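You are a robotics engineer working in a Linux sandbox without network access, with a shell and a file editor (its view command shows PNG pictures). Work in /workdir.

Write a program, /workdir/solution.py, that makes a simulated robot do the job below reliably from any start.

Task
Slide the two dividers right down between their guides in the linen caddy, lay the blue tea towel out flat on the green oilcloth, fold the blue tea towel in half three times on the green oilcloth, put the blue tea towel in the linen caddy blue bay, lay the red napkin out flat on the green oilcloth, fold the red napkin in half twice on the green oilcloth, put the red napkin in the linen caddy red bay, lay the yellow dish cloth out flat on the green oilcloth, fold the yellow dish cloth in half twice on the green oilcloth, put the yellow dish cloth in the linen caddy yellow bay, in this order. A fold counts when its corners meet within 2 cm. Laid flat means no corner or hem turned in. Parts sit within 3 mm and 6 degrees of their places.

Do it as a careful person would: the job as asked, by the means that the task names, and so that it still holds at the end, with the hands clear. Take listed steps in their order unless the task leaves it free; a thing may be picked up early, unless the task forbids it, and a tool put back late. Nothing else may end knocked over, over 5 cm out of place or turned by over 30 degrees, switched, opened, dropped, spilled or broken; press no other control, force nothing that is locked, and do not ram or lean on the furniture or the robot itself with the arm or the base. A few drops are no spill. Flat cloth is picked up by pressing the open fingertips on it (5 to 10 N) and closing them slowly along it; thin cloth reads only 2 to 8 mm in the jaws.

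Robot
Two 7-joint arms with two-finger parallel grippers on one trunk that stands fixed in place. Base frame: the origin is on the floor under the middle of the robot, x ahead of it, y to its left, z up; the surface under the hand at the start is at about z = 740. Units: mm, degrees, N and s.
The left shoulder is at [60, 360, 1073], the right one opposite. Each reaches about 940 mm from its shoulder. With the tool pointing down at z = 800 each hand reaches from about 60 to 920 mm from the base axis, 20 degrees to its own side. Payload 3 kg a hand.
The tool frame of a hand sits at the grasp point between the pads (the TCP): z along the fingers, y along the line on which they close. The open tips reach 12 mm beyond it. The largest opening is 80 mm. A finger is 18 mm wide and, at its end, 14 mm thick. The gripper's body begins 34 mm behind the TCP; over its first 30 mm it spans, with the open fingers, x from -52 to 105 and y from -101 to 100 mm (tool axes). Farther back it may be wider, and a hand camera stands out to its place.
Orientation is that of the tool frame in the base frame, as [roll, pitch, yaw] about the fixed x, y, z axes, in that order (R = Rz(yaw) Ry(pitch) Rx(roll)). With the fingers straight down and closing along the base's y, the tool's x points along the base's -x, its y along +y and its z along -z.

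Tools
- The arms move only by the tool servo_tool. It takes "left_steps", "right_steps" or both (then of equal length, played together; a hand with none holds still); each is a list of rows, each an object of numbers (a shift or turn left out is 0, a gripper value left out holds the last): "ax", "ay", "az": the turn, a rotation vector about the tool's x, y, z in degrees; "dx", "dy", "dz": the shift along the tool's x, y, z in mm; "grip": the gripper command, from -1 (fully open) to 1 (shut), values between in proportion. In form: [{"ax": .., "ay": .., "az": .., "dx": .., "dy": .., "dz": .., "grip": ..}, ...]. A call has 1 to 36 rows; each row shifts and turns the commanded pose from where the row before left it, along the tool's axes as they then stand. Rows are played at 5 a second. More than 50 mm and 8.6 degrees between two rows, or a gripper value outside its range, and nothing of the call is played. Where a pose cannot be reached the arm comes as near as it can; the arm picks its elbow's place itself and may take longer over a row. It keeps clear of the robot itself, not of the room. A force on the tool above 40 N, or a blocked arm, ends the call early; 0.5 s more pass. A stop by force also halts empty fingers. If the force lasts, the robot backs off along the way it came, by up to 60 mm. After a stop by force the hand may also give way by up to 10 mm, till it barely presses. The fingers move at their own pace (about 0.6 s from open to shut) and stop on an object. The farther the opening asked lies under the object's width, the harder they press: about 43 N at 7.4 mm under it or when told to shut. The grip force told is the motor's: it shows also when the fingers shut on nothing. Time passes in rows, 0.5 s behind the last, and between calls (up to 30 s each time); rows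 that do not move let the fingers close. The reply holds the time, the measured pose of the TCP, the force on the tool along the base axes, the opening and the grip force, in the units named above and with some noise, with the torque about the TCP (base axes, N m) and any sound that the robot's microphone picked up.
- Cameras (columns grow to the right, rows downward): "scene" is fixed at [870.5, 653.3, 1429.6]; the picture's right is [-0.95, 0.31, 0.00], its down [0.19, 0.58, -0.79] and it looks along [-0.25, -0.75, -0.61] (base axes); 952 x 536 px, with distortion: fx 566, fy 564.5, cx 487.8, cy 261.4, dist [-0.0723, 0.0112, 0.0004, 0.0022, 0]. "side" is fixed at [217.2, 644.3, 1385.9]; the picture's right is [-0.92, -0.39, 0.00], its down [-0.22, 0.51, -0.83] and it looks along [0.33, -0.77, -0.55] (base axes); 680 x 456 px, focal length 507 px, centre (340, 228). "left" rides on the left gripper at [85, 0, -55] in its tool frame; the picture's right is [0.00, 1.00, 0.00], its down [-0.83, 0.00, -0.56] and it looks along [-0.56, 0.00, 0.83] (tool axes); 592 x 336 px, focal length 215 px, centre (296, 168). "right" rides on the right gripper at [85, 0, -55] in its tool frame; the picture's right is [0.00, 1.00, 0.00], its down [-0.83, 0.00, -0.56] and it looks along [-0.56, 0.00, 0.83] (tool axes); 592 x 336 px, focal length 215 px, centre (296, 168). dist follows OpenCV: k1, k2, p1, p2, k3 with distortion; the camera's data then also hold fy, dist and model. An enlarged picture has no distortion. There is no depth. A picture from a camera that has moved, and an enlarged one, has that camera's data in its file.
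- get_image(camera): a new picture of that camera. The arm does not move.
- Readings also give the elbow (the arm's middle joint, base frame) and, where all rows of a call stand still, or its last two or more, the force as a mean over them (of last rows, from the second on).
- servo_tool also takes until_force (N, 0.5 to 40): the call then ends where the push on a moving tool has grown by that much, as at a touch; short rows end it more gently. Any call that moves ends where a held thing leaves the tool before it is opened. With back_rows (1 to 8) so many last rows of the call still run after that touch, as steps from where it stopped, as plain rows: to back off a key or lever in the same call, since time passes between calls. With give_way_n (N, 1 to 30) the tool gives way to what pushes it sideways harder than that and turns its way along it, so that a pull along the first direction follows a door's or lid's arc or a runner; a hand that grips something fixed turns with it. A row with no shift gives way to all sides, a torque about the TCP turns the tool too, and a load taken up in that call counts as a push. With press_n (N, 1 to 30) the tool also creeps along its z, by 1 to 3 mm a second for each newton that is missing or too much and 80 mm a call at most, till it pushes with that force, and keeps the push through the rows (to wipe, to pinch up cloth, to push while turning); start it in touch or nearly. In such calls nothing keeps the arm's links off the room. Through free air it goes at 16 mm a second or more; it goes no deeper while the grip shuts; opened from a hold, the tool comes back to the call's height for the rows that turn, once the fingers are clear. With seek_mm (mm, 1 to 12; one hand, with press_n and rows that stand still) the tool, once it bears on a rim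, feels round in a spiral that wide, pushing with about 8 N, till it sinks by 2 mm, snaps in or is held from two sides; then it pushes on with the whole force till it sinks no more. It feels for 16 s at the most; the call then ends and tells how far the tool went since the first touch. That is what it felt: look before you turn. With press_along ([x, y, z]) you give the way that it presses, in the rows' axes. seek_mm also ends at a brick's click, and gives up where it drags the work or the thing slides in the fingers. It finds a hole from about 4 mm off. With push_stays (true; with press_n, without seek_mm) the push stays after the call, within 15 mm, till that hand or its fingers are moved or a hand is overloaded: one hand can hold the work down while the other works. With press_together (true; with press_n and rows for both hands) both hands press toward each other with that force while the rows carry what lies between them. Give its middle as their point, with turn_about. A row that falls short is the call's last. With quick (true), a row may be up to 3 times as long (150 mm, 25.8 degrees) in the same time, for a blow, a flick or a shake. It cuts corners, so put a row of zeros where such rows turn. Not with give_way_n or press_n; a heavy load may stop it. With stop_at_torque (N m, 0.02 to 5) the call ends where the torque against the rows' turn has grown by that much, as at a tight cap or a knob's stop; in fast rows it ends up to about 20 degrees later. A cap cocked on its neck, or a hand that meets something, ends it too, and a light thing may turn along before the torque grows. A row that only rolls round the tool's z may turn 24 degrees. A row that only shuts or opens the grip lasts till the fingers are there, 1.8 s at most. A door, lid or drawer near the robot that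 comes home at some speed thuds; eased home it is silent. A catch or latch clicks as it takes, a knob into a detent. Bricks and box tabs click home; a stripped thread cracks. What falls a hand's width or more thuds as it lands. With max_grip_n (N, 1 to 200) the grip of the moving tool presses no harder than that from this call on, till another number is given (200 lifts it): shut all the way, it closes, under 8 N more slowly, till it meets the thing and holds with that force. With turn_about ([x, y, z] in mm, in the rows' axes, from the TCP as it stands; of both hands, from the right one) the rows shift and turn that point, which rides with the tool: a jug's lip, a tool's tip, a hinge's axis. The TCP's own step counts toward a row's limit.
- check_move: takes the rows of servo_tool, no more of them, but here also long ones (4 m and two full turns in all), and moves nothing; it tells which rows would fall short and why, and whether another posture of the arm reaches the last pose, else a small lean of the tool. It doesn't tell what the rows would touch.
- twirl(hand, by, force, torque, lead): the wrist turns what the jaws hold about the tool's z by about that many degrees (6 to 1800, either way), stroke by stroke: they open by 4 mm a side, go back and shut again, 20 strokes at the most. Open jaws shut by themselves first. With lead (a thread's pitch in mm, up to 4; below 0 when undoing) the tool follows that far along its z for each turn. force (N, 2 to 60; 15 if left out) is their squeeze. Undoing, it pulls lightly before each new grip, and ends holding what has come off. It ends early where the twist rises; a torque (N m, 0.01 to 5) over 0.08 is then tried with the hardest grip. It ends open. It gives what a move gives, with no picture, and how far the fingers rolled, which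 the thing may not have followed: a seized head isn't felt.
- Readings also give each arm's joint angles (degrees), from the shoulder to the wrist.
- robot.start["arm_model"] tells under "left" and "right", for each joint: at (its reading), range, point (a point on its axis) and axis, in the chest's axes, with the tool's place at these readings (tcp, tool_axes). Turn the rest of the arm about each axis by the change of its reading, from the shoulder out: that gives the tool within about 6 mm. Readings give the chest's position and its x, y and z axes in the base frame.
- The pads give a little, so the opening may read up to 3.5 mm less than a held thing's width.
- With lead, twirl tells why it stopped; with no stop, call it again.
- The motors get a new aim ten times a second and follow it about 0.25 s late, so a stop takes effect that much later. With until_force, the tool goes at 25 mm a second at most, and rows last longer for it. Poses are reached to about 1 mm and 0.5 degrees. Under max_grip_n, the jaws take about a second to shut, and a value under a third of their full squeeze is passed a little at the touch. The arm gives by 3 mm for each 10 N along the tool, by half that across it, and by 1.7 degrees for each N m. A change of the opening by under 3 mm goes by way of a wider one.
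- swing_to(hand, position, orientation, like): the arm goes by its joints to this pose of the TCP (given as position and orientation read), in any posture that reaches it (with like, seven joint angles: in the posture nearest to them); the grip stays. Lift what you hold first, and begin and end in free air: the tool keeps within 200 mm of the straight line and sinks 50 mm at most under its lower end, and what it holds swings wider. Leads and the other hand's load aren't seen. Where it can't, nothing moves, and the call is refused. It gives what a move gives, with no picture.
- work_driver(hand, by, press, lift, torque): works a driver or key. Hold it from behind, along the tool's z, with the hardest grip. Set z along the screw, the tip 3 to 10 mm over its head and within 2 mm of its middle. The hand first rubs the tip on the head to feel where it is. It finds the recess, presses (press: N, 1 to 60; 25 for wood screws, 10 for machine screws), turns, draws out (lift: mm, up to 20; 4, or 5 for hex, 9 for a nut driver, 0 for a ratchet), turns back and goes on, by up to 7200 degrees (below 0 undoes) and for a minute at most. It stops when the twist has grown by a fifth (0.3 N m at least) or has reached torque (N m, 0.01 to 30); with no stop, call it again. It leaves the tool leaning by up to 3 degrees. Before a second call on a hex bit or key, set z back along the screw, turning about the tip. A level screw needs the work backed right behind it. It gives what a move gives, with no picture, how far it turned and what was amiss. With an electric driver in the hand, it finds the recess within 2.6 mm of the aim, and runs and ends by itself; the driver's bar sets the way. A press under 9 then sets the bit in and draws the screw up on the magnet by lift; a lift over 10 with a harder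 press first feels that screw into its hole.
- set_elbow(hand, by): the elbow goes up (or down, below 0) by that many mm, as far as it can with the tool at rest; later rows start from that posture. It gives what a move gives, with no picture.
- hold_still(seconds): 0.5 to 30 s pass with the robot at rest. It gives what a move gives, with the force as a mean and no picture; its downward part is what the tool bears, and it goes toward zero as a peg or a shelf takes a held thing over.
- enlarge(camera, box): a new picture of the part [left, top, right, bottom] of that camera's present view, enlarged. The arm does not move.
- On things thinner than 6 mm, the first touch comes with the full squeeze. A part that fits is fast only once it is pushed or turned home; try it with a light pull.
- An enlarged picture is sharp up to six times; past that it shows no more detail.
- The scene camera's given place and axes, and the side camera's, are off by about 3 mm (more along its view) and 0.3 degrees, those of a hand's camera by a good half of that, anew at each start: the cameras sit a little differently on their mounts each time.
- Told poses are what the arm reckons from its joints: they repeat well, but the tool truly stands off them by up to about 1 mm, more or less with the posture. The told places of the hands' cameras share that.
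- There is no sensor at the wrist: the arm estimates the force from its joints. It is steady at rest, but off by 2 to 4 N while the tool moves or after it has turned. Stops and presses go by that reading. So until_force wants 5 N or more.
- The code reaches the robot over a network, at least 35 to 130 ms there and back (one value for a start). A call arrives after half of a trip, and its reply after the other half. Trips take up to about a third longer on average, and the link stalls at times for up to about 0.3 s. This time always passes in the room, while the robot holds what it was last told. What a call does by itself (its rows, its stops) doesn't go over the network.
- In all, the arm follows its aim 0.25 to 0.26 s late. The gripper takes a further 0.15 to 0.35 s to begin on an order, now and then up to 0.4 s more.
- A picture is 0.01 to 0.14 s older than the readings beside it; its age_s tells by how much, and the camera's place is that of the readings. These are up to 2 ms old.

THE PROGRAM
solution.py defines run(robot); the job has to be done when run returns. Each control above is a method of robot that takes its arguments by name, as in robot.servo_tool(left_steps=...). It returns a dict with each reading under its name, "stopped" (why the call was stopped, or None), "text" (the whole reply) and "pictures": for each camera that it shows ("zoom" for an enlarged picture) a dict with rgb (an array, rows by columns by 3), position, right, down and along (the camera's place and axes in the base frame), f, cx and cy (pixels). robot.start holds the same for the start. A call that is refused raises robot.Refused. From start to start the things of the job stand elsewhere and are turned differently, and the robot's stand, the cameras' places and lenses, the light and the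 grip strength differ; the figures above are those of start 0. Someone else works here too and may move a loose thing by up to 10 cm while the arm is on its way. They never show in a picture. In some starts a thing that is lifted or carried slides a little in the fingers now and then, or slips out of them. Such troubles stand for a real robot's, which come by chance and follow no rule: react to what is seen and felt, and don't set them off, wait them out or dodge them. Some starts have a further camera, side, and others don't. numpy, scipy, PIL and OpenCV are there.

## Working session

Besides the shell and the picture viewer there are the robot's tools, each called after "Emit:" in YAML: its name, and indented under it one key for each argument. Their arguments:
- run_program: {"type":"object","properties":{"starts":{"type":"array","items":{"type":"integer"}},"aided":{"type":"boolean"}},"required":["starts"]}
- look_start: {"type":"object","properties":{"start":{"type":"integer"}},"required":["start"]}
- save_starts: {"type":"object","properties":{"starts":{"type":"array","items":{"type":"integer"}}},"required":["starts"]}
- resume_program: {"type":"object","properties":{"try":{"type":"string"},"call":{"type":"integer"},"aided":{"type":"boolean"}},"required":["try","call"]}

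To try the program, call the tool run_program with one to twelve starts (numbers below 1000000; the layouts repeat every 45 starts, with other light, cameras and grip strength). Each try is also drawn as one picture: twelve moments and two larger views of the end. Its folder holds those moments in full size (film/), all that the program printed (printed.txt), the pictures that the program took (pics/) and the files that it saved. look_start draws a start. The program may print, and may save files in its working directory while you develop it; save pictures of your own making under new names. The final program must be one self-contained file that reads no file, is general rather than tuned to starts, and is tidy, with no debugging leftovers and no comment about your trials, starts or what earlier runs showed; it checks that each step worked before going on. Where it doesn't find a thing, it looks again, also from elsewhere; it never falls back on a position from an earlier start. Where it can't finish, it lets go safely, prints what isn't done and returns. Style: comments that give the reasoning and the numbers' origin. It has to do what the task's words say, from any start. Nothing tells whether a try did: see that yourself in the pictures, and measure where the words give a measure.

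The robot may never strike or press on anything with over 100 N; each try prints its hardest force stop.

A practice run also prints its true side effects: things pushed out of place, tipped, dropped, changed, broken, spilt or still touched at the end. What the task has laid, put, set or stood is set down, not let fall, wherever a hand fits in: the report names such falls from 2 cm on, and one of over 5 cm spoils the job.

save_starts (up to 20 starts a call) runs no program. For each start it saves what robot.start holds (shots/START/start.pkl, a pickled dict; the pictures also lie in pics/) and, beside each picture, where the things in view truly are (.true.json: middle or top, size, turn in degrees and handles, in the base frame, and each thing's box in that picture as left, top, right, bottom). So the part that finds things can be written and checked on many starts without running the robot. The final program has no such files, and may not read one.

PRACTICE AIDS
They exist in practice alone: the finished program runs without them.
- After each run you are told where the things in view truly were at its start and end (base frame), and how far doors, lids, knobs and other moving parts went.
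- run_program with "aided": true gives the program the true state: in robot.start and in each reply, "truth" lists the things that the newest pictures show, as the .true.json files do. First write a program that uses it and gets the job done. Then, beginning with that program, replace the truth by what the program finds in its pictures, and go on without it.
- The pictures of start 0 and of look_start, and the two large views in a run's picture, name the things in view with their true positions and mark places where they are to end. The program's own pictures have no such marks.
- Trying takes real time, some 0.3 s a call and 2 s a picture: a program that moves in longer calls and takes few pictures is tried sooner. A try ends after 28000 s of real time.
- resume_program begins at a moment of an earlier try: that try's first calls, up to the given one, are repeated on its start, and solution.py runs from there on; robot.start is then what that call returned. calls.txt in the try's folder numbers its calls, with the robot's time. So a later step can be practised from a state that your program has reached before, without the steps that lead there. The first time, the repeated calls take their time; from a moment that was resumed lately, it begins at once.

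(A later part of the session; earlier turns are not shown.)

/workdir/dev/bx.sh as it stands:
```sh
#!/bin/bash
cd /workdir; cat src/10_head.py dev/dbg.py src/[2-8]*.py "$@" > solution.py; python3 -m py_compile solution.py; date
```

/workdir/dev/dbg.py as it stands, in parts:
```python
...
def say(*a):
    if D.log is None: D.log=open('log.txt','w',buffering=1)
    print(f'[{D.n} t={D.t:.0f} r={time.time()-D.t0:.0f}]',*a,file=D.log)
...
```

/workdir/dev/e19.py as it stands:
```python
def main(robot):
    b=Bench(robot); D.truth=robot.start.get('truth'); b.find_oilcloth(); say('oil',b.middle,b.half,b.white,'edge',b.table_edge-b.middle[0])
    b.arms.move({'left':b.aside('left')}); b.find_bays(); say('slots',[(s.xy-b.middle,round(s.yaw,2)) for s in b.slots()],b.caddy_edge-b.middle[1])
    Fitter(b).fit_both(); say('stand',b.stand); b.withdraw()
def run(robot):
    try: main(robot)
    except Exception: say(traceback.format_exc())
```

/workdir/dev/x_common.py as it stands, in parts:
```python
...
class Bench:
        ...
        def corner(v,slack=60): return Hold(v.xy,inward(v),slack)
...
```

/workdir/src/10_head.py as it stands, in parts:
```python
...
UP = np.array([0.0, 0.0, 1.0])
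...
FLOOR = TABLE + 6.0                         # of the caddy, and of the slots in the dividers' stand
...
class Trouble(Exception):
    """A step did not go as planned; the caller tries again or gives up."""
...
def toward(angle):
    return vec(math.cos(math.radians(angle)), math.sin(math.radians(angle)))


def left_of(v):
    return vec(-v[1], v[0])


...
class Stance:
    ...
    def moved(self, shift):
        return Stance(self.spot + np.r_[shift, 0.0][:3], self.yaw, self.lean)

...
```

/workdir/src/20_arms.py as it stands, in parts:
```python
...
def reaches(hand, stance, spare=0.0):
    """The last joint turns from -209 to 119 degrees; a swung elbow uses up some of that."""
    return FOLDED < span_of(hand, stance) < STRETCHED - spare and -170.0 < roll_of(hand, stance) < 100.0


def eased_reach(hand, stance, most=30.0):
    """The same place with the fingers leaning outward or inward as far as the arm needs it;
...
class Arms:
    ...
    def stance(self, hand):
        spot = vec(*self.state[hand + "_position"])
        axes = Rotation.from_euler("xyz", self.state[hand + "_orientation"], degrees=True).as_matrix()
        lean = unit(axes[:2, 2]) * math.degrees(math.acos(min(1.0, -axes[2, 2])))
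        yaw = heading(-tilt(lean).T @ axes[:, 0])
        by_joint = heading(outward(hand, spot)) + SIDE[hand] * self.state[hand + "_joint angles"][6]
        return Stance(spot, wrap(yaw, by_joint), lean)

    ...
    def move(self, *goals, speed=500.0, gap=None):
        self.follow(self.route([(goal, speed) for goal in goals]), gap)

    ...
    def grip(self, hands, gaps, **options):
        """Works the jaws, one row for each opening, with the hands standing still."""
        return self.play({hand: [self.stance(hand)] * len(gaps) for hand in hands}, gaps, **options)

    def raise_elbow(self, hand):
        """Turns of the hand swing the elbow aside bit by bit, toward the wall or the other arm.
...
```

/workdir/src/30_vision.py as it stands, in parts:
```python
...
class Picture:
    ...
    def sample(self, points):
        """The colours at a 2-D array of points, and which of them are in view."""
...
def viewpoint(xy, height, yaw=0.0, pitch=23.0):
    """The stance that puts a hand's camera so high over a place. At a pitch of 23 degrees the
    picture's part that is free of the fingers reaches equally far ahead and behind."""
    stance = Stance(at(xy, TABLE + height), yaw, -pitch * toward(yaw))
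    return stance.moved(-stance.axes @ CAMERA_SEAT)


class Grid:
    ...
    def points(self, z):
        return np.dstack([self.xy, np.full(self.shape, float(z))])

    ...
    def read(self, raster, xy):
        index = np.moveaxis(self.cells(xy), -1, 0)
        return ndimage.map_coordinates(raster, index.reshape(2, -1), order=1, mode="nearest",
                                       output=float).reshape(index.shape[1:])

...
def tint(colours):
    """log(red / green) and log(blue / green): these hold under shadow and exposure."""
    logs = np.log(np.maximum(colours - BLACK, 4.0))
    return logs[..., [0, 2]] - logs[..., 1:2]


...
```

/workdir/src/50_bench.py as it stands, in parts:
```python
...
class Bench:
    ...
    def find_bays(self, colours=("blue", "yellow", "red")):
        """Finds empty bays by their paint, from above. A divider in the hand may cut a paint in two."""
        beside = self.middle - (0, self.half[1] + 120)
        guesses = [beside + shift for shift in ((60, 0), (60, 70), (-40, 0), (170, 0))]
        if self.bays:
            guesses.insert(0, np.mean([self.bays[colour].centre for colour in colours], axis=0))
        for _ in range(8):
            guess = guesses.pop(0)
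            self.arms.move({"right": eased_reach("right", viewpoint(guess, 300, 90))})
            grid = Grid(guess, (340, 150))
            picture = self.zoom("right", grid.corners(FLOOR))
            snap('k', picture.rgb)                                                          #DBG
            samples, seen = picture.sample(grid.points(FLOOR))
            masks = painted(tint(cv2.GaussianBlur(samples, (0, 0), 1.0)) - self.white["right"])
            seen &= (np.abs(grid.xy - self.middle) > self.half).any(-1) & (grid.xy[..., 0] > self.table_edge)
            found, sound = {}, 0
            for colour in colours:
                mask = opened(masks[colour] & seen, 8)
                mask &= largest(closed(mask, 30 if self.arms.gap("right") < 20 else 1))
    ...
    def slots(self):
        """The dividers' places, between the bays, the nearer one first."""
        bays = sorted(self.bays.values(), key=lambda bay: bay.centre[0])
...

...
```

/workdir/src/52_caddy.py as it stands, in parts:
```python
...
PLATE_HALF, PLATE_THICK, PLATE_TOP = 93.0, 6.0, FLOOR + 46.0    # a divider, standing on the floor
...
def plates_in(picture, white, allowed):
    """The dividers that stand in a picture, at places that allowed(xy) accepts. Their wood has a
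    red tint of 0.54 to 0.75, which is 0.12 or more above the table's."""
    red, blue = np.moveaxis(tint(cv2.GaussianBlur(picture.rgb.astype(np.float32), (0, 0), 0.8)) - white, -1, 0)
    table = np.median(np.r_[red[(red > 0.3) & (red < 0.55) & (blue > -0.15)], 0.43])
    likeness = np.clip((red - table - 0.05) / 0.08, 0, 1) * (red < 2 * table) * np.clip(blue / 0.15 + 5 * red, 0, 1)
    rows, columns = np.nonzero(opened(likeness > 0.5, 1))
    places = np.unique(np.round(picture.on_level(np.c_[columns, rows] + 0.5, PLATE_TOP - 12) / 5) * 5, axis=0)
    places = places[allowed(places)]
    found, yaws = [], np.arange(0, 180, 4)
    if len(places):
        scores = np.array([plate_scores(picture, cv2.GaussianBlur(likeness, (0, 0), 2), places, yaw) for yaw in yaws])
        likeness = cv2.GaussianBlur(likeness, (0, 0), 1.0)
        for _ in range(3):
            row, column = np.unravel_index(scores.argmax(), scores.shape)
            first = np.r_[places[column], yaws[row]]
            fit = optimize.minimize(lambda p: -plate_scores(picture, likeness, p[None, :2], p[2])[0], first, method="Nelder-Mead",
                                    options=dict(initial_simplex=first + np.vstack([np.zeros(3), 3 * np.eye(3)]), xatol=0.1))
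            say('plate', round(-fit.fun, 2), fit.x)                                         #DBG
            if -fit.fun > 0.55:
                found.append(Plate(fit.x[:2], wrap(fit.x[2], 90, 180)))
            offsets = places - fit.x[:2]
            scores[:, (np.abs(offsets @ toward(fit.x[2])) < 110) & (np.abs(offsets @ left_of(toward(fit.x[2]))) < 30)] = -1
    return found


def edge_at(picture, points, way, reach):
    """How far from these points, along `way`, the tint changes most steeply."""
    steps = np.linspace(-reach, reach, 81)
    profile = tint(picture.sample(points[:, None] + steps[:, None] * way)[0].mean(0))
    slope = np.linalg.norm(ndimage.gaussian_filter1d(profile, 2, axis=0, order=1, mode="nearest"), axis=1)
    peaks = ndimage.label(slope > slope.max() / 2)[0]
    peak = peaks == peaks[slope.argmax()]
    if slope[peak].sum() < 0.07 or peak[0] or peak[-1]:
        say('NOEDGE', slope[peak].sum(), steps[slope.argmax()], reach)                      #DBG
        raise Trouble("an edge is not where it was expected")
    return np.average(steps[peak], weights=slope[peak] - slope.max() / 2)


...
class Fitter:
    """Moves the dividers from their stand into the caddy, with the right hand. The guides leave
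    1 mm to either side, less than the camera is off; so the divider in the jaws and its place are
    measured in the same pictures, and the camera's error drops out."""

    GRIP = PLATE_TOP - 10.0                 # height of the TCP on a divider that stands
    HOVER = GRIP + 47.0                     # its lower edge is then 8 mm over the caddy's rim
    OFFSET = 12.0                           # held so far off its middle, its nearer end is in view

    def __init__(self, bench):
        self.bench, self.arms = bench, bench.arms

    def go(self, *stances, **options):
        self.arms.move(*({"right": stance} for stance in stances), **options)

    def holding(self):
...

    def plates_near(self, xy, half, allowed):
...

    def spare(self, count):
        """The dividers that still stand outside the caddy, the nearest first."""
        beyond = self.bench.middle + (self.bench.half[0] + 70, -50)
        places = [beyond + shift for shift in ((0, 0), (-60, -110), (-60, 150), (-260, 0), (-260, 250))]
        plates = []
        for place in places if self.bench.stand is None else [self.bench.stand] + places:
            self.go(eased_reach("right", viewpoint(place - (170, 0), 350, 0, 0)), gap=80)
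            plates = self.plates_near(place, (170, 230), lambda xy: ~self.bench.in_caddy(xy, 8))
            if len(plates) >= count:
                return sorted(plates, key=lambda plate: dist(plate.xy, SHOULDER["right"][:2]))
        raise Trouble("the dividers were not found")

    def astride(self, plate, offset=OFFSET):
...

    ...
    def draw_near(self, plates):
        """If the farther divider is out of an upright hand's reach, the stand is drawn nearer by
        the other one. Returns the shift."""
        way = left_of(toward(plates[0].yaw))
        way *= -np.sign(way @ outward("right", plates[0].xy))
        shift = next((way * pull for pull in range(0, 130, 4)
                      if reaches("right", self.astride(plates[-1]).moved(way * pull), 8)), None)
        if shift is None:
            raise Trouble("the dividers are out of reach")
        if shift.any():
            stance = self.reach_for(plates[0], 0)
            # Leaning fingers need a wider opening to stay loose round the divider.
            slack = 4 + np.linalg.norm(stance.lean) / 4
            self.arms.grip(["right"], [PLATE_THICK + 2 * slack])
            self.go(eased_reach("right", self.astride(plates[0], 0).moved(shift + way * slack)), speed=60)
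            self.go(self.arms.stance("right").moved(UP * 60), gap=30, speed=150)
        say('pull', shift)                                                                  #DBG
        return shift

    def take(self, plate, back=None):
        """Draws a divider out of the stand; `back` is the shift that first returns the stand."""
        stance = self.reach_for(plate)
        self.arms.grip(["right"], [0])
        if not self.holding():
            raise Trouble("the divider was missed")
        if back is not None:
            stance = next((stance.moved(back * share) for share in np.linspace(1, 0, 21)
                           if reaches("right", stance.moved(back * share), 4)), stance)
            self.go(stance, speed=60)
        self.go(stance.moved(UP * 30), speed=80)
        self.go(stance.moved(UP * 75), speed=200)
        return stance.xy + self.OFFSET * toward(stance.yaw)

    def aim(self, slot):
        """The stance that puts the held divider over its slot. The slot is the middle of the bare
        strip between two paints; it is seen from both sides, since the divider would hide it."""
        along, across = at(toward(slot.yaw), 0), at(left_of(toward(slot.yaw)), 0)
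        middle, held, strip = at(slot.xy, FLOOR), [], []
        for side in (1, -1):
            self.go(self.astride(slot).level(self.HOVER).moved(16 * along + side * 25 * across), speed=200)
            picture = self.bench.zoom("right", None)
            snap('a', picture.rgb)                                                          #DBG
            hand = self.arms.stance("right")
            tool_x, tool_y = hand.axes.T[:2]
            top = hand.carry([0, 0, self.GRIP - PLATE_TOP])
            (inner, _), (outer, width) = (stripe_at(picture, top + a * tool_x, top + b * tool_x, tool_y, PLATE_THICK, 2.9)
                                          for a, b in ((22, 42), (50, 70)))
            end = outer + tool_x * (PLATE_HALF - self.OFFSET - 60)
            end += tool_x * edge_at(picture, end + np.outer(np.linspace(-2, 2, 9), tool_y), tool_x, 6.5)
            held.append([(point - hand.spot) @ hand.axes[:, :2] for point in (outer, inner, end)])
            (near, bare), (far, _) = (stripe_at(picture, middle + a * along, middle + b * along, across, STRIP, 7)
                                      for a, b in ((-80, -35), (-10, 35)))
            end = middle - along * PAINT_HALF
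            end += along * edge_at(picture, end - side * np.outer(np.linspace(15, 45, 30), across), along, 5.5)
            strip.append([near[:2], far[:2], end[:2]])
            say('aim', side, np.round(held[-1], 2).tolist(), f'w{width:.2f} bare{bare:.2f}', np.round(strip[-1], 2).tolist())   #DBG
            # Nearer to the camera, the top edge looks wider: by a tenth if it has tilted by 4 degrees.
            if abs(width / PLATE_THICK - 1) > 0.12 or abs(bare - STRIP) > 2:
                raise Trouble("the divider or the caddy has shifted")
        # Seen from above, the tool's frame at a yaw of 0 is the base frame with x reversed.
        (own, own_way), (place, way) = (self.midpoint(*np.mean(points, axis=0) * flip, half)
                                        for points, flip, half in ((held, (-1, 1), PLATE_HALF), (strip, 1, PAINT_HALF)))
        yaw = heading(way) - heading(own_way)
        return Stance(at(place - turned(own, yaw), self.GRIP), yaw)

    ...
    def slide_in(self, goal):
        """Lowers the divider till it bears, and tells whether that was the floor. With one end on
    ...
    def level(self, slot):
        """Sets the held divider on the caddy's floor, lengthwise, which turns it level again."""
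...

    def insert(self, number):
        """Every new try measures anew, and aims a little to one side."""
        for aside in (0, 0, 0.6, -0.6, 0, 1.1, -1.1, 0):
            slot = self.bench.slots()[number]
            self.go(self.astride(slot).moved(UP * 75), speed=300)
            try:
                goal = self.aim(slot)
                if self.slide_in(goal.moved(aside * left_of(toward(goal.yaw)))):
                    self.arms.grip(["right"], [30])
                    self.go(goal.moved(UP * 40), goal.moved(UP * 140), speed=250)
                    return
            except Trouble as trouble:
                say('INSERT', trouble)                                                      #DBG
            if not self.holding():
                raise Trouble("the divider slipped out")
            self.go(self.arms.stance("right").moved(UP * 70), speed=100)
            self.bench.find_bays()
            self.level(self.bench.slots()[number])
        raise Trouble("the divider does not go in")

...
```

View /workdir/view/a.png

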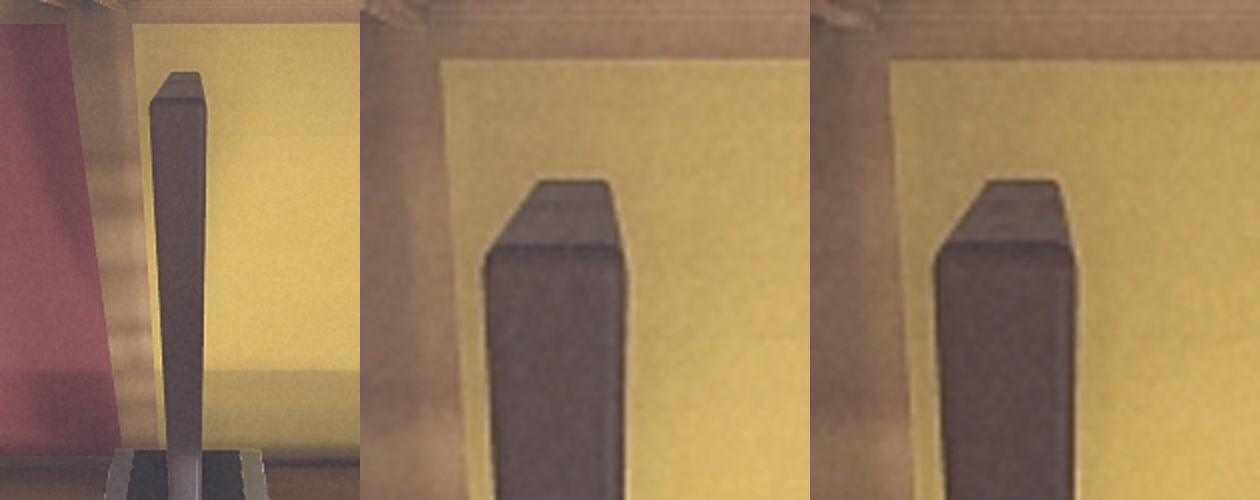

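```bash
cd /workdir; python3 - <<'E'
p='/workdir/src/52_caddy.py'; s=open(p).read()
s=s.replace('''    """How far from these points, along `way`, the tint changes most steeply."""''','''    """How far from these points, along `way`, the colour changes most steeply. Brightness counts
    less than hue, because of shadows."""''')
s=s.replace("profile = tint(picture.sample(points[:, None] + steps[:, None] * way)[0].mean(0))","profile = picture.sample(points[:, None] + steps[:, None] * way)[0].mean(0) @ [[1, 0, 0], [-1, -1, 0.4], [0, 1, 0]]")
s=s.replace("slope[peak].sum() < 0.07","slope[peak].sum() < 4")
s=s.replace("OFFSET = 12.0 ","OFFSET = 16.0 ").replace("moved(16 * along + side * 25 * across)","moved(20 * along + side * 35 * across)")
s=s.replace('''            end = outer + tool_x * (PLATE_HALF - self.OFFSET - 60)
            end += tool_x * edge_at(picture, end + np.outer(np.linspace(-2, 2, 9), tool_y), tool_x, 6.5)''','''            # The outline ends at the lower corner.
            end = outer + tool_x * (PLATE_HALF - self.OFFSET - 60) + UP * (FLOOR - PLATE_TOP)
            end += tool_x * edge_at(picture, end + np.outer(np.linspace(-1.5, 1.5, 9), tool_y), tool_x, 9)''')
s=s.replace("if abs(width / PLATE_THICK - 1) > 0.12 or","if abs(width / PLATE_THICK - 1) > 0.25 or")
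s=s.replace('''        shift = next((way * pull for pull in range(0, 130, 4)
                      if reaches("right", self.astride(plates[-1]).moved(way * pull), 8)), None)''','''        shift = next((way * pull for pull in range(0, 130, 4)
                      if reaches("right", self.astride(plates[-1]).moved(way * pull), 10 if pull else 2)), None)''')
a=s.index("    def insert(self"); s=s[:a]+'''    def insert(self, slot, aside):
        """One try; tells whether the divider is in, and if so lets go of it."""
        self.go(self.astride(slot).moved(UP * 75), speed=300)
        goal = self.aim(slot)
        if self.slide_in(goal.moved(aside * left_of(toward(goal.yaw)))) and self.holding():
            self.arms.grip(["right"], [30])
            self.go(goal.moved(UP * 40), goal.moved(UP * 140), speed=250)
            self.arms.grip(["right"], [80])
            seen = self.plates_near(slot.xy, (125, 125), lambda xy: np.linalg.norm(xy - slot.xy, axis=1) < 20)
            say('filled', [(p.xy - slot.xy, p.yaw - slot.yaw) for p in seen])               #DBG
            return any(abs((plate.xy - slot.xy) @ left_of(toward(slot.yaw))) < 6 for plate in seen)
        return False

    def fetch(self, count):
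        """Takes the farther divider first, so that the nearer one can put the stand back."""
        for _ in range(3):
            plates = self.spare(count)
            if count == 2:
                self.across = (plates[-1].xy - plates[0].xy) / 2
            self.bench.stand = plates[0].xy + self.across
            shift = self.draw_near(plates)
            if not shift.any():
                place = self.take(plates[-1], -self.drawn if count == 1 else np.zeros(2))
                if count == 1:
                    self.bench.stand, self.drawn = place + self.across, self.drawn + place - plates[0].xy
                return
            self.drawn, self.bench.stand = self.drawn + shift, self.bench.stand + shift
        raise Trouble("the stand does not come nearer")

    def fit_both(self):
        """After a miss, all is measured anew, and from the third try on aimed a little aside."""
        self.arms.move({"left": self.bench.aside("left")})
        for number in (1, 0):
            for aside in (0, 0, 0.6, -0.6, 0, 1.1, -1.1, 0, 0.6, -0.6):
                try:
                    if self.holding():
                        self.go(eased_reach("right", self.arms.stance("right").moved(UP * 70)), speed=100)
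                        self.bench.find_bays()
                        self.level(self.bench.slots()[number])
                    else:
                        self.go(eased_reach("right", self.arms.stance("right").moved(UP * 50)), speed=200,
                                gap=max(30, min(80, self.arms.gap("right"))))
                        self.fetch(number + 1)
                    if self.insert(self.bench.slots()[number], aside):
                        break
                except Trouble as trouble:
                    say('FIT', trouble)                                                     #DBG
            else:
                raise Trouble("a divider could not be put in")
'''
s=s.replace('''        self.bench, self.arms = bench, bench.arms

    def go(''','''        self.bench, self.arms = bench, bench.arms
        self.drawn = np.zeros(2)            # how far the stand has been drawn from its place
        self.across = np.zeros(2)           # from the nearer divider to the stand's middle

    def go(''')
s=s.replace('''    def take(self, plate, back=None):''','''    def take(self, plate, back):''').replace("        if back is not None:\n","        if back.any():\n")
s=s.replace('''0, 0)), gap=80)
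            plates =''','''0, 0)), gap=80)
            self.arms.raise_elbow("right")
            plates =''')
s=s.replace('''            say('plate', round(-fit.fun, 2), fit.x)                                         #DBG''','''            if -fit.fun > 0.45: say('plate', round(-fit.fun, 2), fit.x)                     #DBG''')
open(p,'w').write(s)
p='/workdir/src/50_bench.py'; s=open(p).read()
s=s.replace('''viewpoint(guess, 300, 90))})
''','''viewpoint(guess, 300, 90))})
            self.arms.raise_elbow("right")
''')
open(p,'w').write(s)
E
dev/bx.sh dev/e19.py
```

```text
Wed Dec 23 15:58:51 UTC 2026
```

Emit:
run_program:
  starts: [3]
  aided: true

```text
start 3: the program ran to its end; ended at 80 s after 70 calls; force stops 0; side effects: none; picture: runs/046_start3/film.png
truly, at the start (base frame, mm): divider middle [853.0, -146.0, 769.0], turned 83.0 degrees; divider middle [902.0, -152.0, 769.0], turned 83.0 degrees; blue tea towel middle [644.0, -101.0, 758.0], its own corners [[604.0, -214.0, 742.0], [602.0, -99.0, 741.0], [692.0, -20.0, 741.0], [787.0, -167.0, 742.0]], 27% lying open; green oilcloth top [571.0, -90.0, 740.0], turned 90.0 degrees; linen caddy blue bay top [476.0, -445.0, 746.0], turned 90.0 degrees; red napkin middle [509.0, 199.0, 759.0], its own corners [[517.0, 115.0, 741.0], [598.0, 196.0, 768.0], [541.0, 328.0, 752.0], [432.0, 155.0, 741.0]], 28% lying open; linen caddy red bay top [814.0, -445.0, 746.0], turned 90.0 degrees; yellow dish cloth middle [739.0, 265.0, 754.0], its own corners [[854.0, 272.0, 753.0], [804.0, 287.0, 741.0], [624.0, 312.0, 741.0], [703.0, 159.0, 742.0]], 37% lying open; linen caddy yellow bay top [636.0, -445.0, 746.0], turned 90.0 degrees; linen caddy middle [654.0, -445.0, 762.0], turned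 -90.0 degrees; green baguette pizza middle [566.0, 461.0, 761.0], turned 88.0 degrees; serving board middle [566.0, 495.0, 746.0], turned 90.0 degrees; red baguette pizza middle [566.0, 529.0, 761.0], turned 93.0 degrees; divider stand middle [877.0, -149.0, 750.0], turned 83.0 degrees
truly, at the end (base frame, mm): divider middle [552.0, -444.0, 769.0], turned 90.0 degrees; divider middle [721.0, -444.0, 769.0], turned 90.0 degrees; blue tea towel middle [642.0, -102.0, 757.0], its own corners [[604.0, -214.0, 742.0], [602.0, -99.0, 741.0], [692.0, -20.0, 741.0], [761.0, -181.0, 742.0]], 27% lying open; green oilcloth top [571.0, -90.0, 740.0], turned 90.0 degrees; linen caddy blue bay top [476.0, -445.0, 746.0], turned 90.0 degrees; red napkin middle [509.0, 199.0, 759.0], its own corners [[517.0, 115.0, 741.0], [598.0, 196.0, 768.0], [541.0, 328.0, 752.0], [432.0, 155.0, 741.0]], 28% lying open; linen caddy red bay top [814.0, -445.0, 746.0], turned 90.0 degrees; yellow dish cloth middle [739.0, 265.0, 754.0], its own corners [[854.0, 272.0, 753.0], [804.0, 287.0, 741.0], [624.0, 312.0, 741.0], [703.0, 159.0, 742.0]], 37% lying open; linen caddy yellow bay top [636.0, -445.0, 746.0], turned 90.0 degrees; linen caddy middle [654.0, -445.0, 762.0], turned -90.0 degrees; divider stand middle [848.0, -148.0, 750.0], turned 83.0 degrees
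```

```bash
cd /workdir; grep -v -E " bay |plate" runs/046_start3/log.txt | cut -c1-200 | head -40
```

```text
[6 t=4 r=5] oil [571.  -89.8] [198.  233.2] {'left': array([-0.2, -0.3], dtype=float32), 'right': array([-0.3, -0.2], dtype=float32)} edge -212.0
[9 t=7 r=8] slots [(array([ -17.5, -353.8]), 90.04), (array([ 150.3, -353.6]), 90.04)] -250.2235263742263
[20 t=22 r=24] pull [-83.5   9.1]
[22 t=24 r=26] pull [-0.  0.]
[32 t=35 r=42] aim 1 [[60.0, -1.38], [32.0, -1.33], [78.27, -1.38]] w5.52 bare17.50 [[720.69, -500.89], [720.42, -430.89], [721.32, -527.53]]
[34 t=36 r=44] aim -1 [[60.0, -1.97], [32.0, -1.92], [78.02, -2.05]] w5.49 bare17.60 [[722.63, -500.89], [722.31, -430.89], [721.32, -528.06]]
[35 t=38 r=46]  off [0.1, 0.26, -0.3] -0.15 [-0.1  0.1]
[36 t=38 r=47]  off [0.2, 0.26, -0.2] 0.35 [ 0.5 -0.1]
[37 t=39 r=48]  off [0.1, 0.16, 0.1] -0.15 [-0.1 -0. ]
[39 t=43 r=53]  down [ 0.6 -0.2 -0.2] -0.04618534845728561 5.5
[43 t=47 r=58] filled [(array([-0.3, -8.7]), np.float64(-0.4622859572740907))]
[46 t=50 r=61] pull [-0.  0.]
[57 t=65 r=82] aim 1 [[60.0, -1.76], [32.0, -1.72], [76.11, -1.6]] w5.46 bare17.51 [[552.86, -501.0], [552.63, -431.0], [553.56, -527.79]]
[59 t=66 r=84] aim -1 [[60.0, -1.9], [32.0, -1.87], [76.42, -1.82]] w5.38 bare17.46 [[554.51, -501.0], [554.15, -431.0], [553.56, -528.34]]
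[60 t=67 r=86]  off [-0.75, 0.01, 0.0] 0.13 [-0.1 -0.1]
[61 t=68 r=87]  off [0.25, -0.09, -0.1] 0.13 [-0.1 -0.1]
[62 t=69 r=88]  off [0.15, 0.01, 0.4] -0.17 [-0.1  0.2]
[64 t=72 r=94]  down [0.3 0.1 0.1] 0.3331933568720302 5.5
[68 t=76 r=98] filled [(array([ 0.2, -0.7]), np.float64(0.9313603558873211))]
[68 t=76 r=98] stand [ 850.3 -146.3]
[70 t=80 r=101] elbow right [5.1, 18.5, 2.3, 85.9, 2.1, 98.3, 7.3]
```

```bash
cd /workdir && wc -l src/*.py dev/*.py solution.py && cat dev/bx.sh && cat dev/e19.py && cat src/10_head.py
```

```text
   107 src/10_head.py
   195 src/20_arms.py
   128 src/30_vision.py
   168 src/40_shape.py
   237 src/50_bench.py
   272 src/52_caddy.py
   174 src/55_pinch.py
   288 src/60_spread.py
   183 src/65_fold.py
    14 dev/an20.py
    14 dev/an21.py
     9 dev/an22.py
    15 dev/an23.py
    13 dev/an24.py
    11 dev/an25.py
    13 dev/an34.py
   101 dev/base0.py
    32 dev/col.py
    10 dev/col2.py
    32 dev/col3.py
    63 dev/dbg.py
    23 dev/e1.py
    23 dev/e10.py
    38 dev/e11.py
    11 dev/e12.py
    26 dev/e13.py
    16 dev/e14.py
    23 dev/e15.py
    29 dev/e16.py
    25 dev/e17.py
    12 dev/e18.py
     7 dev/e19.py
    39 dev/e2.py
    28 dev/e3.py
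     5 dev/e4.py
    13 dev/e5.py
    19 dev/e6.py
     5 dev/e7.py
    15 dev/e8.py
    18 dev/e9.py
    34 dev/fake.py
    13 dev/looks.py
    17 dev/mk.py
     9 dev/mont.py
    19 dev/off1.py
    26 dev/ortho.py
    13 dev/ov.py
   227 dev/x_common.py
    39 dev/x_div.py
    57 dev/x_fold.py
    14 dev/x_see.py
  1822 solution.py
  4744 total
#!/bin/bash
cd /workdir; cat src/10_head.py dev/dbg.py src/[2-8]*.py "$@" > solution.py; python3 -m py_compile solution.py; date
def main(robot):
    b=Bench(robot); D.truth=robot.start.get('truth'); b.find_oilcloth(); say('oil',b.middle,b.half,b.white,'edge',b.table_edge-b.middle[0])
    b.arms.move({'left':b.aside('left')}); b.find_bays(); say('slots',[(s.xy-b.middle,round(s.yaw,2)) for s in b.slots()],b.caddy_edge-b.middle[1])
    Fitter(b).fit_both(); say('stand',b.stand); b.withdraw()
def run(robot):
    try: main(robot)
    except Exception: say(traceback.format_exc())
import itertools
import math
from collections import namedtuple

import cv2
import numpy as np
from scipy import ndimage, optimize
from scipy.spatial.transform import Rotation

HANDS = ("left", "right")
OTHER = {"left": "right", "right": "left"}
SIDE = {"left": 1.0, "right": -1.0}         # the sign of y on each hand's own side
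UP = np.array([0.0, 0.0, 1.0])

TABLE = 740.0                               # height of the table top, as given
TOUCH = TABLE + 12.0                        # height of the TCP with the finger tips on the table
FLOOR = TABLE + 6.0                         # of the caddy, and of the slots in the dividers' stand
GIVE = 0.3                                  # mm that an arm gives for each newton along the tool
LAYER = 2.0                                 # what one layer of cloth reads in the jaws


class Trouble(Exception):
    """A step did not go as planned; the caller tries again or gives up."""


def vec(*values):
    return np.array(values, float)


def unit(v):
    return v / max(np.linalg.norm(v), 1e-9)


def dist(a, b):
    return float(np.linalg.norm(np.asarray(a, float) - b))


def heading(v):
    return math.degrees(math.atan2(v[1], v[0]))


def toward(angle):
    return vec(math.cos(math.radians(angle)), math.sin(math.radians(angle)))


def left_of(v):
    return vec(-v[1], v[0])


def turned(v, angle):
    cos, sin = toward(angle)
    return cos * v + sin * left_of(v)


def wrap(angle, about=0.0, period=360.0):
    return (angle - about + period / 2) % period - period / 2 + about


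def at(xy, z):
    return vec(xy[0], xy[1], z)


def eased(share):
    return share * share * (3.0 - 2.0 * share)


def tilt(lean):
    """The rotation that swings downward fingers toward the level direction `lean` (degrees)."""
    return cv2.Rodrigues(np.radians([lean[1], -lean[0], 0.0]))[0]


class Stance:
    """A pose with the fingers down, in numbers that can be blended without losing whole turns.
    The jaws close across the heading `yaw`, and the hand's camera sits opposite to it."""

    def __init__(self, spot, yaw=0.0, lean=(0.0, 0.0)):
        self.spot, self.yaw, self.lean = np.asarray(spot, float), yaw, np.asarray(lean, float)
        cos, sin = toward(yaw)
        self.axes = tilt(self.lean) @ [[-cos, -sin, 0], [-sin, cos, 0], [0, 0, -1]]

    @property
    def xy(self):
        return self.spot[:2]

    def carry(self, points):
        """Points of the tool frame in the base frame."""
        return self.spot + np.asarray(points) @ self.axes.T

    def moved(self, shift):
        return Stance(self.spot + np.r_[shift, 0.0][:3], self.yaw, self.lean)

    def level(self, z):
        return Stance(at(self.spot, z), self.yaw, self.lean)

    def blend(self, other, share):
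        return Stance(self.spot + (other.spot - self.spot) * share,
                      self.yaw + (other.yaw - self.yaw) * share,
                      self.lean + (other.lean - self.lean) * share)

    def angle_to(self, other):
        return math.hypot(other.yaw - self.yaw, dist(other.lean, self.lean))


def each(stances, change):
    return {hand: change(stance) for hand, stance in stances.items()}
```

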